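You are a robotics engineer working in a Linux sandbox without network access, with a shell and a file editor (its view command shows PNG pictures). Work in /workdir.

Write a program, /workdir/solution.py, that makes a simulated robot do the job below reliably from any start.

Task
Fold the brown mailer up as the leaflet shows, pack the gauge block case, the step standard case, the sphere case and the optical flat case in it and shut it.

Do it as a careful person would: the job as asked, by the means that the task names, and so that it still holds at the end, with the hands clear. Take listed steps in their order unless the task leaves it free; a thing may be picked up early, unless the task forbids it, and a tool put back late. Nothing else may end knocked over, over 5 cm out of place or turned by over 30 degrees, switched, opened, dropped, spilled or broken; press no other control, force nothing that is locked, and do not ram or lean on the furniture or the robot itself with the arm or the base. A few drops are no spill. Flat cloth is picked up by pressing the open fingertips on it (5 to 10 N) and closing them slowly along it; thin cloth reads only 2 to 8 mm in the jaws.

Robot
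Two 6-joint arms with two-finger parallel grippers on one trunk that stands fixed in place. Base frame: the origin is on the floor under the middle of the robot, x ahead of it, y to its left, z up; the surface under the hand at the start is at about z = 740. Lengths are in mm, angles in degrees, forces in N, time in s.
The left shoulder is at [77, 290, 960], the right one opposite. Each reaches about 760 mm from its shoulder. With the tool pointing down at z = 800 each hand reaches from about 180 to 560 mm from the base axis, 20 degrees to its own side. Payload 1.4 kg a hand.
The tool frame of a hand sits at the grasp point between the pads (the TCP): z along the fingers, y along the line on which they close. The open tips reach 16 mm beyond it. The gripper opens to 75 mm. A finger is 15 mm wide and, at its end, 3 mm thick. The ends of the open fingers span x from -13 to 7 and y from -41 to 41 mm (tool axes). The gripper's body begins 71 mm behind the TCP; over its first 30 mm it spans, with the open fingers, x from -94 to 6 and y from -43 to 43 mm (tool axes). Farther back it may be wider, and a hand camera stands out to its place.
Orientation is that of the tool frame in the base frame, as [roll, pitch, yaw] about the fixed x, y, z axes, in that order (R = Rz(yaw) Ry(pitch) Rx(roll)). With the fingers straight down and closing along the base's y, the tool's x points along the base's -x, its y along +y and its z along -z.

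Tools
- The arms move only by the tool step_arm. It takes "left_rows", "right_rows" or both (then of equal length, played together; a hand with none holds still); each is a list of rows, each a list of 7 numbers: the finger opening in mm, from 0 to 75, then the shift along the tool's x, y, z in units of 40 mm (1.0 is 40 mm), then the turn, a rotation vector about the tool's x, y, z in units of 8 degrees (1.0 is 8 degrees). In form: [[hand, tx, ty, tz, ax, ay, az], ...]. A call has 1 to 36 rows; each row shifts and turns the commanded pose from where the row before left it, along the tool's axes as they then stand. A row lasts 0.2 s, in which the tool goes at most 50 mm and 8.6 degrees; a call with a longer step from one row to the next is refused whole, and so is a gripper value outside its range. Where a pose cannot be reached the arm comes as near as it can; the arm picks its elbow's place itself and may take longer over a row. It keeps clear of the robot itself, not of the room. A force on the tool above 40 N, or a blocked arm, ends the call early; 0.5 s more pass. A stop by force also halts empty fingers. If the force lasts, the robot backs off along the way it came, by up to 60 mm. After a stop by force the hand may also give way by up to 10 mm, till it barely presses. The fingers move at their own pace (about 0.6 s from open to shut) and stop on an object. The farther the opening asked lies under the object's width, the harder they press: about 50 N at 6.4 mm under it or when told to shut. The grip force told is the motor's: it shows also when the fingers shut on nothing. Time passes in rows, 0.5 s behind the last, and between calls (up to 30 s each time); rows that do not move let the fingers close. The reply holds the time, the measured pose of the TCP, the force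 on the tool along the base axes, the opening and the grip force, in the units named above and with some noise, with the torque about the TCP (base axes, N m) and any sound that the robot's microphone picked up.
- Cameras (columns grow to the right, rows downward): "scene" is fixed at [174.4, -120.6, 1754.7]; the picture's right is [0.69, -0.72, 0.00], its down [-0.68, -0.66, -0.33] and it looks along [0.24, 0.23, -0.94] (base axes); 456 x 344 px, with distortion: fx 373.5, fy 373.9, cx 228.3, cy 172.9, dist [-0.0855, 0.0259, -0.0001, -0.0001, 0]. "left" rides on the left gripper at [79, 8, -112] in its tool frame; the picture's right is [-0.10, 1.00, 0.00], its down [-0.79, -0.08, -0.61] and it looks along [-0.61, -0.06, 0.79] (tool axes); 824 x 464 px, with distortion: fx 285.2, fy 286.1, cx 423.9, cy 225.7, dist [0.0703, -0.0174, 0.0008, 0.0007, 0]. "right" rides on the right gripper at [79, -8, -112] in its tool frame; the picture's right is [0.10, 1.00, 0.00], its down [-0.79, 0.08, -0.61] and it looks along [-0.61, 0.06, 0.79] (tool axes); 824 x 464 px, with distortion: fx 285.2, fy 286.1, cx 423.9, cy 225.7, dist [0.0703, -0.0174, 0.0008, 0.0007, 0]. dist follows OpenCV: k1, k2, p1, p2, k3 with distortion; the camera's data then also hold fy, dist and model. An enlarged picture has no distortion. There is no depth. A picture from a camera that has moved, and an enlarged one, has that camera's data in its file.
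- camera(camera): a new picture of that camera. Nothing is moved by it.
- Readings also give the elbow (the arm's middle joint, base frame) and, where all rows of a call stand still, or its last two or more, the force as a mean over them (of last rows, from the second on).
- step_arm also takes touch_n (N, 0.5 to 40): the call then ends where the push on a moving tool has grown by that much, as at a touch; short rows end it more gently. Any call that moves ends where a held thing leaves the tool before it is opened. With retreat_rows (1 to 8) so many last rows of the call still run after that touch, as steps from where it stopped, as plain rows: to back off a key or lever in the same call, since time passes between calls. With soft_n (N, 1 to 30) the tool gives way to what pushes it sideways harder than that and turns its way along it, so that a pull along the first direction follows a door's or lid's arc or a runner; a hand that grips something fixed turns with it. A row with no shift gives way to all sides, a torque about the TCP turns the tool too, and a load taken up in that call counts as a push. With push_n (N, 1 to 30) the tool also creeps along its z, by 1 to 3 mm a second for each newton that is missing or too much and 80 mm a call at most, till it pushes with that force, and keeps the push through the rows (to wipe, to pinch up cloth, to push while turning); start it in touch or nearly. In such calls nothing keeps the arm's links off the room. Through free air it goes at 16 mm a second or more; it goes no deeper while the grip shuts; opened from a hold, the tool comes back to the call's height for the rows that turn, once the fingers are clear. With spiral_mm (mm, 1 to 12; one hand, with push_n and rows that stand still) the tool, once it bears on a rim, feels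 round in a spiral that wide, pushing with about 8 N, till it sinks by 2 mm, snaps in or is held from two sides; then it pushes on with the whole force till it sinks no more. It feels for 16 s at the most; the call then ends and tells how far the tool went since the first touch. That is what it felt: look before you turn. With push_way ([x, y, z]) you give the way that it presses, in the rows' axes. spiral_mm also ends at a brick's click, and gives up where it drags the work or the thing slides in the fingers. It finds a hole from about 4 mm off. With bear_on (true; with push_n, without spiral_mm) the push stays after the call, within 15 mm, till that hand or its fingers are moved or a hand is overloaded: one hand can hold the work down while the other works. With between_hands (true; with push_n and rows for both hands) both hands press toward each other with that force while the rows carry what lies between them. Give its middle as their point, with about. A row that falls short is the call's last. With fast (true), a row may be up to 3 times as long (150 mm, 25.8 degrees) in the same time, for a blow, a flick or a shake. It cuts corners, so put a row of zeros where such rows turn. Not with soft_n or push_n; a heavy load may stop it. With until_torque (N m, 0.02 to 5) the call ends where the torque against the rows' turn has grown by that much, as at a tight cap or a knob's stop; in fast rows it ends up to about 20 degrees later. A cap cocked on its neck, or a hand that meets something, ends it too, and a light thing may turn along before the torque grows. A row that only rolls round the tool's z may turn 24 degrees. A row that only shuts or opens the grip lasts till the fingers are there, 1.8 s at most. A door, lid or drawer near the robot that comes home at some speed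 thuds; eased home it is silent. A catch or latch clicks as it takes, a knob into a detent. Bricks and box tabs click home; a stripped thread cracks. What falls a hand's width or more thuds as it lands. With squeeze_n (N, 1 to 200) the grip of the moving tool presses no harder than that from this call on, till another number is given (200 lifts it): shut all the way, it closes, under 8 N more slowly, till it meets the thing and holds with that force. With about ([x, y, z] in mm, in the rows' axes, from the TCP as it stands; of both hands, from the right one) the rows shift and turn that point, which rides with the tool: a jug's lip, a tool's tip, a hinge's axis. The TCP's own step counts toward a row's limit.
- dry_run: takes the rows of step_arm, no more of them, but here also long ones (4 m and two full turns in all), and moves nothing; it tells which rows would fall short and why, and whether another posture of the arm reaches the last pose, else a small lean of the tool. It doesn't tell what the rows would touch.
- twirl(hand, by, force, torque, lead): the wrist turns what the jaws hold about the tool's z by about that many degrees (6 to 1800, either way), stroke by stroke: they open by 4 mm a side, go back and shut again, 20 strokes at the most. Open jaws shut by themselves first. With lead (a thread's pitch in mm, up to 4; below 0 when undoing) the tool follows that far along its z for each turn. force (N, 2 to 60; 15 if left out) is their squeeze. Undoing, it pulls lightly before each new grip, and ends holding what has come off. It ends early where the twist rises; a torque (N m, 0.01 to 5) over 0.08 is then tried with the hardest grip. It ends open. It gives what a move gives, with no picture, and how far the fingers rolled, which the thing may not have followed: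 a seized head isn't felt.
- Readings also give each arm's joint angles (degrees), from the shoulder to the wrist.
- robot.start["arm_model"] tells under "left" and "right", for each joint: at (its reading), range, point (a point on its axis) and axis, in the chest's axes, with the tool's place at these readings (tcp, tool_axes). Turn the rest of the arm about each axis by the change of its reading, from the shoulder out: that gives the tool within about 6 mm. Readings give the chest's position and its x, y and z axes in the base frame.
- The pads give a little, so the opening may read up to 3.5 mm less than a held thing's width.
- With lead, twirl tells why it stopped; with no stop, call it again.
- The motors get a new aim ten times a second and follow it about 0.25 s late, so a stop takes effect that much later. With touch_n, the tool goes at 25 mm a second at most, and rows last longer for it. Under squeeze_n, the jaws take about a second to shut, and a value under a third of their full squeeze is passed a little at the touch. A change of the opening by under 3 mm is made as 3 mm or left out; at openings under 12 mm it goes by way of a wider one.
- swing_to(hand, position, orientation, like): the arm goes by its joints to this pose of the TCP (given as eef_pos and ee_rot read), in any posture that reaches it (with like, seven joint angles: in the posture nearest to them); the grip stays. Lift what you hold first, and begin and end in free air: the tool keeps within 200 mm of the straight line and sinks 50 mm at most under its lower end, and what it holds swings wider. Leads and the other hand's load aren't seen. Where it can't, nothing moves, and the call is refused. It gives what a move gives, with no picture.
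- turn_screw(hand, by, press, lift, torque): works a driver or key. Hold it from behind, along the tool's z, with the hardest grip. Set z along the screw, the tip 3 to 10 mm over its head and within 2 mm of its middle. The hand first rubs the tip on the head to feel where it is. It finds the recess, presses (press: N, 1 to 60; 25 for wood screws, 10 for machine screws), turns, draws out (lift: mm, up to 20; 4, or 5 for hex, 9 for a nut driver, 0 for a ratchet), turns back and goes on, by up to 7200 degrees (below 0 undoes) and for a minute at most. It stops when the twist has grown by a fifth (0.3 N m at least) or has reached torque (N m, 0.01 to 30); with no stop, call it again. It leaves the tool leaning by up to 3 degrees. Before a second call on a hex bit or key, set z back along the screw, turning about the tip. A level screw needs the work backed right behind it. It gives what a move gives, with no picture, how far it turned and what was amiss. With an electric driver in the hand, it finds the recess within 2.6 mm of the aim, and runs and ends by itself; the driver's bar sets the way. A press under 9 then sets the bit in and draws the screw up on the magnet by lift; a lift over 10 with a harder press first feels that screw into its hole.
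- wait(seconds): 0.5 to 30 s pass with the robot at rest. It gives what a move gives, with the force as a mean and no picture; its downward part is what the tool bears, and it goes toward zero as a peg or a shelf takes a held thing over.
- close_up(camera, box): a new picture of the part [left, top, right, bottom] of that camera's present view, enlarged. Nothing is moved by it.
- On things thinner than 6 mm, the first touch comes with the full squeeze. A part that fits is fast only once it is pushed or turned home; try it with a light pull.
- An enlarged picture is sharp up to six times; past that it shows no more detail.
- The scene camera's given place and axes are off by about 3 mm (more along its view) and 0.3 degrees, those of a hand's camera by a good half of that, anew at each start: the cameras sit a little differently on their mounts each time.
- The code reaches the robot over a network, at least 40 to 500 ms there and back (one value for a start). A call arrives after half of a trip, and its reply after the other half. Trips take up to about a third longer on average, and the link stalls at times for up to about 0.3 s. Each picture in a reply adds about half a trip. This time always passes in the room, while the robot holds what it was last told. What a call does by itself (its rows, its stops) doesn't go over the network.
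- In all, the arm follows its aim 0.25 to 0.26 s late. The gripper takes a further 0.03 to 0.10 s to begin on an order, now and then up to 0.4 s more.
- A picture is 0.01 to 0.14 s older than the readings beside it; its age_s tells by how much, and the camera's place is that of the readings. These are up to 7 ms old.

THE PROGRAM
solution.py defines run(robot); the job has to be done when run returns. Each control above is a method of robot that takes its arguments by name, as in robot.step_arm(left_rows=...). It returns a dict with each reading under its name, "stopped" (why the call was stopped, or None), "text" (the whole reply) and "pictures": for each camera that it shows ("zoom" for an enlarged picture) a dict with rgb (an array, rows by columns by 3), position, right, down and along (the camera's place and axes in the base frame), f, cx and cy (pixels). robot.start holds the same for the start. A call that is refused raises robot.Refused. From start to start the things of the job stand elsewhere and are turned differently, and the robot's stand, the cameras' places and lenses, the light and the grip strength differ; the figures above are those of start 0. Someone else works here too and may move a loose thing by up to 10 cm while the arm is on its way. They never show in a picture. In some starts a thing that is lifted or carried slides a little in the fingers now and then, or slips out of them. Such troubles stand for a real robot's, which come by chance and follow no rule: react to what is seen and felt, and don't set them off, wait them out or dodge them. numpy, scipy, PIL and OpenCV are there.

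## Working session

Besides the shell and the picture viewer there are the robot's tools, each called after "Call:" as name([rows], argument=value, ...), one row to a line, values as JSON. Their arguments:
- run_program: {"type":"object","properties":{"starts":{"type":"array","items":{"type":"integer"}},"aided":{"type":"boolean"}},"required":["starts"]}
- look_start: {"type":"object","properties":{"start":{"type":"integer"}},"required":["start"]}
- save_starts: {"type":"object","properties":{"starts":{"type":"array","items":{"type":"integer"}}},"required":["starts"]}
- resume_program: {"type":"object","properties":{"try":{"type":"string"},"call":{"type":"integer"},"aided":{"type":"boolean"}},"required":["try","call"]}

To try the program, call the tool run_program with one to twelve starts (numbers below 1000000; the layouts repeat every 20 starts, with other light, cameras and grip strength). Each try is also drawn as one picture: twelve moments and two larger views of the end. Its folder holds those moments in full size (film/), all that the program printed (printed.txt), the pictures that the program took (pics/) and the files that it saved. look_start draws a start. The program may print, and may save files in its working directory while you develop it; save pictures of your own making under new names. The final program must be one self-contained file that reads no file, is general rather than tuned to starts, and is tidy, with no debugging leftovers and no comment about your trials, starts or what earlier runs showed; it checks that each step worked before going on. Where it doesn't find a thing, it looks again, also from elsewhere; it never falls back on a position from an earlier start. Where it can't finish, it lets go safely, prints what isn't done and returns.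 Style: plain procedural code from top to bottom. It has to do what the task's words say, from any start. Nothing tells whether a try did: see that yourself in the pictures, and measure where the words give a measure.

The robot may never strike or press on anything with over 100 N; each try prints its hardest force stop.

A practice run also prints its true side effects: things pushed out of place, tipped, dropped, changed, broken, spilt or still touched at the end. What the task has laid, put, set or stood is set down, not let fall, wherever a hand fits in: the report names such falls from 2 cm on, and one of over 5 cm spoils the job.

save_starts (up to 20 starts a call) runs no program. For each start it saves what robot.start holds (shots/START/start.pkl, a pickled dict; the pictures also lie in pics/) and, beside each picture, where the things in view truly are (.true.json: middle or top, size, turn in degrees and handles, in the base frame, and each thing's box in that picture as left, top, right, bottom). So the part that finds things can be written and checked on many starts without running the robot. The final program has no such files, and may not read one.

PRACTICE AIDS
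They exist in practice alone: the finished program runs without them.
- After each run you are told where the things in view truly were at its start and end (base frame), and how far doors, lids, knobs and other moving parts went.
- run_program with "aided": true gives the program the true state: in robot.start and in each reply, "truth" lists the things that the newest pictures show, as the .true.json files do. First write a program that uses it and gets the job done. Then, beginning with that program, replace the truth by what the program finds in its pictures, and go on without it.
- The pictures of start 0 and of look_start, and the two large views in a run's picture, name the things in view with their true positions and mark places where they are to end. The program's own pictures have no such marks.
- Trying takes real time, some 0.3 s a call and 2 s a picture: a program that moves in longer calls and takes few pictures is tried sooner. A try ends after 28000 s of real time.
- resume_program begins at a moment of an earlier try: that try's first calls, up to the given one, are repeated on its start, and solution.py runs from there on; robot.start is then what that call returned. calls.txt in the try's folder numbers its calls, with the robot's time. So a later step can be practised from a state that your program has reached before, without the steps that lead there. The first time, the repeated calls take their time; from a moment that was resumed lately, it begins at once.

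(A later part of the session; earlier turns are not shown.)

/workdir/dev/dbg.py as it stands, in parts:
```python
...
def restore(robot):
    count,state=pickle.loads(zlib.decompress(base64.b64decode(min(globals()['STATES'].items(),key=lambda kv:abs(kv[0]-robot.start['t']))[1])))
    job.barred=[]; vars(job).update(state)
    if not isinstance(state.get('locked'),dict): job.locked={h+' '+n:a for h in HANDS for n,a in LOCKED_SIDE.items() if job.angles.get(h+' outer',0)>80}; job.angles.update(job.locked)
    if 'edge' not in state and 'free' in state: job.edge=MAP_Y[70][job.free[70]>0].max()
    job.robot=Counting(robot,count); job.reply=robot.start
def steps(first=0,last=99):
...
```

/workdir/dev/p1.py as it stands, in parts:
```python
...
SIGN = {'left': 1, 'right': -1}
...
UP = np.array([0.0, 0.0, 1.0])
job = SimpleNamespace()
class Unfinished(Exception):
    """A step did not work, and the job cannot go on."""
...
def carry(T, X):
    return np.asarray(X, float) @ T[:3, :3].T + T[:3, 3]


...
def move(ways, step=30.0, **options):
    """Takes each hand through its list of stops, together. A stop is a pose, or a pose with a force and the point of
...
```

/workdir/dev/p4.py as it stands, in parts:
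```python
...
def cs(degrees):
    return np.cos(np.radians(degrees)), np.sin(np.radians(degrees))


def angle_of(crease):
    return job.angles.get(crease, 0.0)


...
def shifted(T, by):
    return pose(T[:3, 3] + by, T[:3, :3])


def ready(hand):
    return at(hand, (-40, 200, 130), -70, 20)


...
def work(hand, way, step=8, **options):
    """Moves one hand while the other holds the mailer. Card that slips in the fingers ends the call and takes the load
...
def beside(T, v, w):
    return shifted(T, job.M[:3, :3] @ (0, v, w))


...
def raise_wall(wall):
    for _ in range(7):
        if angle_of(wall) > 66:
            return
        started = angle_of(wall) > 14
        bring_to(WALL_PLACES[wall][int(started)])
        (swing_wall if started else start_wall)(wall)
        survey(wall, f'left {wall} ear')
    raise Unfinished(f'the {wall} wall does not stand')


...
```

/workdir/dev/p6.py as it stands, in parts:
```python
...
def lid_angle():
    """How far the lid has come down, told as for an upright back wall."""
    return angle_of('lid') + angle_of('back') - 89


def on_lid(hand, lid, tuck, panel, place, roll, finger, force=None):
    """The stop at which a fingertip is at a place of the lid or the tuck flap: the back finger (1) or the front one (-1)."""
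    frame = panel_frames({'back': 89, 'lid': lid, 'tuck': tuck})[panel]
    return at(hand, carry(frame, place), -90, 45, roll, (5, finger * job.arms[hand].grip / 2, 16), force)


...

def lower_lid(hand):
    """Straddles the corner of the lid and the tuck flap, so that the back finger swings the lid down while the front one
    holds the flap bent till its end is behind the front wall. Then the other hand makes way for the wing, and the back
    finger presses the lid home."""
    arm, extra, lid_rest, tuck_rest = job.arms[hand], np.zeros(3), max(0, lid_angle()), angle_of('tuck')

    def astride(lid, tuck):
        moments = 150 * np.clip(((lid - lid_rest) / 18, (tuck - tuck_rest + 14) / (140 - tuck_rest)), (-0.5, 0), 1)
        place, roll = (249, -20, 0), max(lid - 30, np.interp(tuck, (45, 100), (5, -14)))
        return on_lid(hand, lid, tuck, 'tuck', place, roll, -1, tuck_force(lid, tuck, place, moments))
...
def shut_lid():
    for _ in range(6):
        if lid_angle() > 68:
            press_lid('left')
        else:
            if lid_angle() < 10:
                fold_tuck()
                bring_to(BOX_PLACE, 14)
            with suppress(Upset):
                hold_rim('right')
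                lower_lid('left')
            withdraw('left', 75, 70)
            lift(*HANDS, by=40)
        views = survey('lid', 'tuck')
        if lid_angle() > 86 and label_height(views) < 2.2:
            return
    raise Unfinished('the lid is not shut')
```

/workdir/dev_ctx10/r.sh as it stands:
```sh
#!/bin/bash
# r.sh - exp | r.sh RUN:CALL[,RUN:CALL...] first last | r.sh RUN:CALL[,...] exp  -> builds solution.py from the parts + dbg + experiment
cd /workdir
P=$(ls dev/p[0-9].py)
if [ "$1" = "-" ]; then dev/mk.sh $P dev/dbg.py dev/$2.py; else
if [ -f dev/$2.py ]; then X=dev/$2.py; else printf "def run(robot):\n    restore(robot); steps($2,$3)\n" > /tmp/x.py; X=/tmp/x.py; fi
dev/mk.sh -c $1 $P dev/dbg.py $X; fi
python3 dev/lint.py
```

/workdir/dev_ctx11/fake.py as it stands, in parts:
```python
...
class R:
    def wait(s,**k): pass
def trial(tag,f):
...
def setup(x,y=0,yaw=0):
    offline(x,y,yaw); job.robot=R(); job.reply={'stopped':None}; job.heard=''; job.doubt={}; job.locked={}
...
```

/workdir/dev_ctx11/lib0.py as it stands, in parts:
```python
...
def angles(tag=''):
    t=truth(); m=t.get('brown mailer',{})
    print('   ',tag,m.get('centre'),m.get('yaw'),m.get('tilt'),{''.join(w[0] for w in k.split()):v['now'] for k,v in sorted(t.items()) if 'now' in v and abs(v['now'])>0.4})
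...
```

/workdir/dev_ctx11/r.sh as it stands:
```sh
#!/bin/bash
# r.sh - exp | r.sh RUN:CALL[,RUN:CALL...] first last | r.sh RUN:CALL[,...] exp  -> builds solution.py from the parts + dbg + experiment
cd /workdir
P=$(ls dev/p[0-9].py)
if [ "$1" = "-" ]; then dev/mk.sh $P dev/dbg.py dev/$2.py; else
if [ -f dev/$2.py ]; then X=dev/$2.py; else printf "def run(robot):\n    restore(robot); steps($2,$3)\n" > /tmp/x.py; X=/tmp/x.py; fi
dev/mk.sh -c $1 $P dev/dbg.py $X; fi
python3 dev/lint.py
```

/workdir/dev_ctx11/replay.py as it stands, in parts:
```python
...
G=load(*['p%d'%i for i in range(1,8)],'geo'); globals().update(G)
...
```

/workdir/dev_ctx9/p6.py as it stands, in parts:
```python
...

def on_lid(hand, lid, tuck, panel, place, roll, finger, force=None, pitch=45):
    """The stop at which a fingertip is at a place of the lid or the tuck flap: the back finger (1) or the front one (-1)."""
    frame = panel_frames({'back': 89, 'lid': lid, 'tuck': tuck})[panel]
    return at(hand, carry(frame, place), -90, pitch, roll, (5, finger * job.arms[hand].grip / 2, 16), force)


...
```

```bash
cd /workdir; cut -c1-150 runs/083_start14/log.txt | head -36; ls runs/083_start14/film | head -20
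```

```text
===== 14 shutting the lid call 797
#798 hold_rim r(-18,-81,73) e(2,3,1) F(1,-0,-0) o0.0 g36 back=91 M(418,-20,1,-1) front=90 ga(393,13,13,-2) lid=52 op(395,-53,12,0) Rbaear=90 Rfrear=90
#799 GLANCE (-0.5,2.2,-0.4) True
#800 hold_rim r(-20,-80,68) e(1,2,-0) F(-1,-1,0) o0.0 g35 
#802 hold_rim r(-20,-82,61) e(1,-1,-0) F(-0,-1,-2) o0.0 g35 
#803 <genexpr> r(-19,-83,61) e(2,-1,-0) F(-0,-1,-7) o0.0 g36 
#804 <genexpr> r(-21,-81,61) e(0,0,-0) F(-1,0,-15) o0.0 g35 
#805 lower_lid l(-7,-21,139) e(0,-1,1) F(0,1,-1) o52.3 g0 Lwin=92
#806 lower_lid l(-51,-20,105) e(4,-0,3) F(1,-0,-1) o52.3 g0 lid=57
#807 lower_lid l(-51,-20,104) e(3,0,2) F(0,-0,-1) o52.3 g0 
#808 lower_lid l(-49,-19,102) e(0,1,1) F(1,0,-0) o52.3 g0 lid=61
#809 lower_lid l(-47,-19,96) e(-3,1,0) F(3,-1,-0) o52.3 g1 lid=68
#810 lower_lid l(-45,-20,91) e(-1,-0,-0) F(4,-1,-2) o36.5 g1 M(421,-21,1,-3) ga(396,13,13,-4) lid=72 Rtop=93 sp(447,-55,15,88) st(451,7,12,174)
#811 lower_lid l(-45,-21,79) e(-3,-1,-1) F(4,-0,-1) o36.5 g1 lid=80
#812 lower_lid l(-31,-21,77) e(11,-1,9) F(1,0,-2) o36.2 g0 tuck=64
#813 lower_lid l(-33,-17,71) e(9,3,3) F(-0,1,-2) o36.2 g0 lid=82
#814 lower_lid l(-36,-18,69) e(6,2,1) F(-0,1,-2) o36.2 g0 
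#815 withdraw grip r 0.0 
#816 withdraw r(-42,-104,102) e(0,1,2) F(0,-1,2) o0.0 g35 lid=84
#817 lower_lid l(-20,-25,84) e(-6,-5,-0) F(-2,-0,-4) o41.8 g0 M(404,-28,2,-7) front=91 ga(381,8,13,-8) lid=85 op(377,-58,12,-5) sp(428,-64,15,84) st(4
#818 lower_lid l(-20,-25,84) e(-6,-5,-1) F(-1,0,-4) o42.0 g0 
#819 lower_lid l(-19,-23,84) e(-5,-3,-1) F(-0,0,-5) o42.0 g0 
#820 lower_lid l(-25,-12,66) e(-10,8,-13) F(0,0,-2) o60.0 g1 Ltop=82
#821 lower_lid l(-22,-13,67) e(-7,7,-11) F(1,-1,-1) o60.0 g0 lid=84 tuck=60
#822 lower_lid l(-14,-19,75) e(1,1,-4) F(1,-1,-1) o60.0 g0 M(408,-29,1,-4) ga(384,6,13,-6) lid=77 op(383,-60,12,-3) sp(433,-64,15,86) st(438,-2,12,172
#823 lower_lid l(-9,-26,74) e(9,-6,10) F(0,-1,-2) o64.1 g0 lid=74 tuck=71
#824 lower_lid l(-14,-22,68) e(4,-2,3) F(0,1,-3) o64.1 g0 lid=82
#825 lower_lid l(-16,-22,67) e(2,-2,3) F(1,-1,-4) o64.1 g0 
#826 lower_lid l(-16,-22,65) e(2,-2,3) F(1,0,-9) o64.1 g0 lid=85 tuck=60
#828 lower_lid l(-12,-24,80) e(4,-4,6) F(1,0,-1) o64.1 g0 lid=70 tuck=62
#829 withdraw grip l 74.9 lid=67
#830 withdraw l(-14,29,126) e(2,-1,2) F(-0,0,0) o74.9 g0 lid=53 tuck=66
#831 lift l(-14,30,168) e(3,1,3) F(1,-0,-1) o74.9 g0 r(-43,-105,140) e(-1,0,-0) F(2,-1,1) o0.0 g36 
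#832 survey l(-30,246,205) e(1,-0,1) F(1,0,-0) o0.0 g34 r(-31,-217,205) e(-0,0,0) F(2,1,1) o0.0 g35 Lfrear=90 Lout=90
#834 FIT (402.6,-22.8,-3.8) true(409,-30,-4) dis 0.000 lid=52~0 tuck=69~0 Rwin=100~4[95] Lwin=98~4[92] back=92~0 front=90~2 0.4s
#835 hold_rim r(-19,-83,72) e(1,1,0) F(0,-0,0) o0.0 g35 
00_0s.png
01_59s.png
02_114s.png
03_216s.png
04_334s.png
05_462s.png
06_725s.png
07_946s.png
08_1170s.png
09_1441s.png
10_1686s.png
11_2068s.png
```

```bash
cd /workdir; python3 - <<'EOF'
def sub(path, old, new):
    s=open(path).read()
    assert s.count(old)==1, (path, old, s.count(old))
    open(path,'w').write(s.replace(old,new))
sub('dev/p6.py',"def on_lid(hand, lid, tuck, panel, place, roll, finger, force=None):","def on_lid(hand, lid, tuck, panel, place, roll, finger, force=None, pitch=45):")
sub('dev/p6.py',"carry(frame, place), -90, 45, roll,","carry(frame, place), -90, pitch, roll,")
sub('dev/p6.py','''def lower_lid(hand):
''','''def squeeze_corner(hand):
    """Creases the tuck flap of a lid that hangs low: the front finger takes the flap's edge and closes toward the lid."""
    arm, lid, rest = job.arms[hand], min(lid_angle(), 52), angle_of('tuck')

    def hooked(tuck, gap=0):
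        c, s = cs(204 - lid - tuck)
        return on_lid(hand, lid, tuck, 'tuck', (268 + 10 * c + gap * s, -20, 10 * s - gap * c), 24, -1, pitch=30)

    arm.grip = 75
    first = hooked(rest, 7)
    move({hand: [ready(hand), beside(first, 100 * SIGN[hand], 70), shifted(first, 60 * UP)]})
    move({hand: [first, first]}, step=12)
    for tuck, arm.grip in ((95, 70), (115, 58), (135, 45), (155, 30)):
        work(hand, [hooked(tuck)] * 2)
    job.robot.wait(seconds=10)
    job.angles['tuck'] = 90
    for tuck, arm.grip in ((130, 50), (105, 66), (85, 75)):
        work(hand, hooked(tuck, 5))


def lower_lid(hand):
''')
sub('dev/p6.py','''                lower_lid('left')
''','''                (squeeze_corner if lid_angle() > 28 and angle_of('tuck') < 86 else lower_lid)('left')
''')
sub('dev/p6.py',"    for _ in range(6):\n        if lid_angle() > 68:","    for _ in range(7):\n        if lid_angle() > 68:")
EOF
cat > /tmp/f3.py <<'EOF'
import sys; sys.path.insert(0,'/workdir/dev')
from fake import *
G.update(resync=lambda h:None)
for x,y,yaw in ((408,0,0),(430,-20,-10),(390,20,8)):
    setup(x,y,yaw); job.angles.update(back=89,lid=52,tuck=75); trial('squeeze',lambda:squeeze_corner('left'))
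    job.angles.update(back=89,lid=35,tuck=60); trial('squeeze',lambda:squeeze_corner('left'))
EOF
python3 /tmp/f3.py; cat > dev/e_sq.py <<'EOF'
def run(robot):
    restore(robot)
    global survey
    s=survey; n=[0]
    def limited(*a,**k):
        r=s(*a,**k); n[0]+=1
        if n[0]>=3: raise Unfinished('enough')
        return r
    survey=limited
    steps(14,14)
EOF
dev/r.sh 082_start14:797 e_sq
```

```text
  squeeze      L room  20 trunk 155
  squeeze      L room  20 trunk 155
  squeeze      L room  17 trunk 171
  squeeze      L room  17 trunk 171
  squeeze      L room  22 trunk 138
  squeeze      L room  22 trunk 143
built 2076 lines
```

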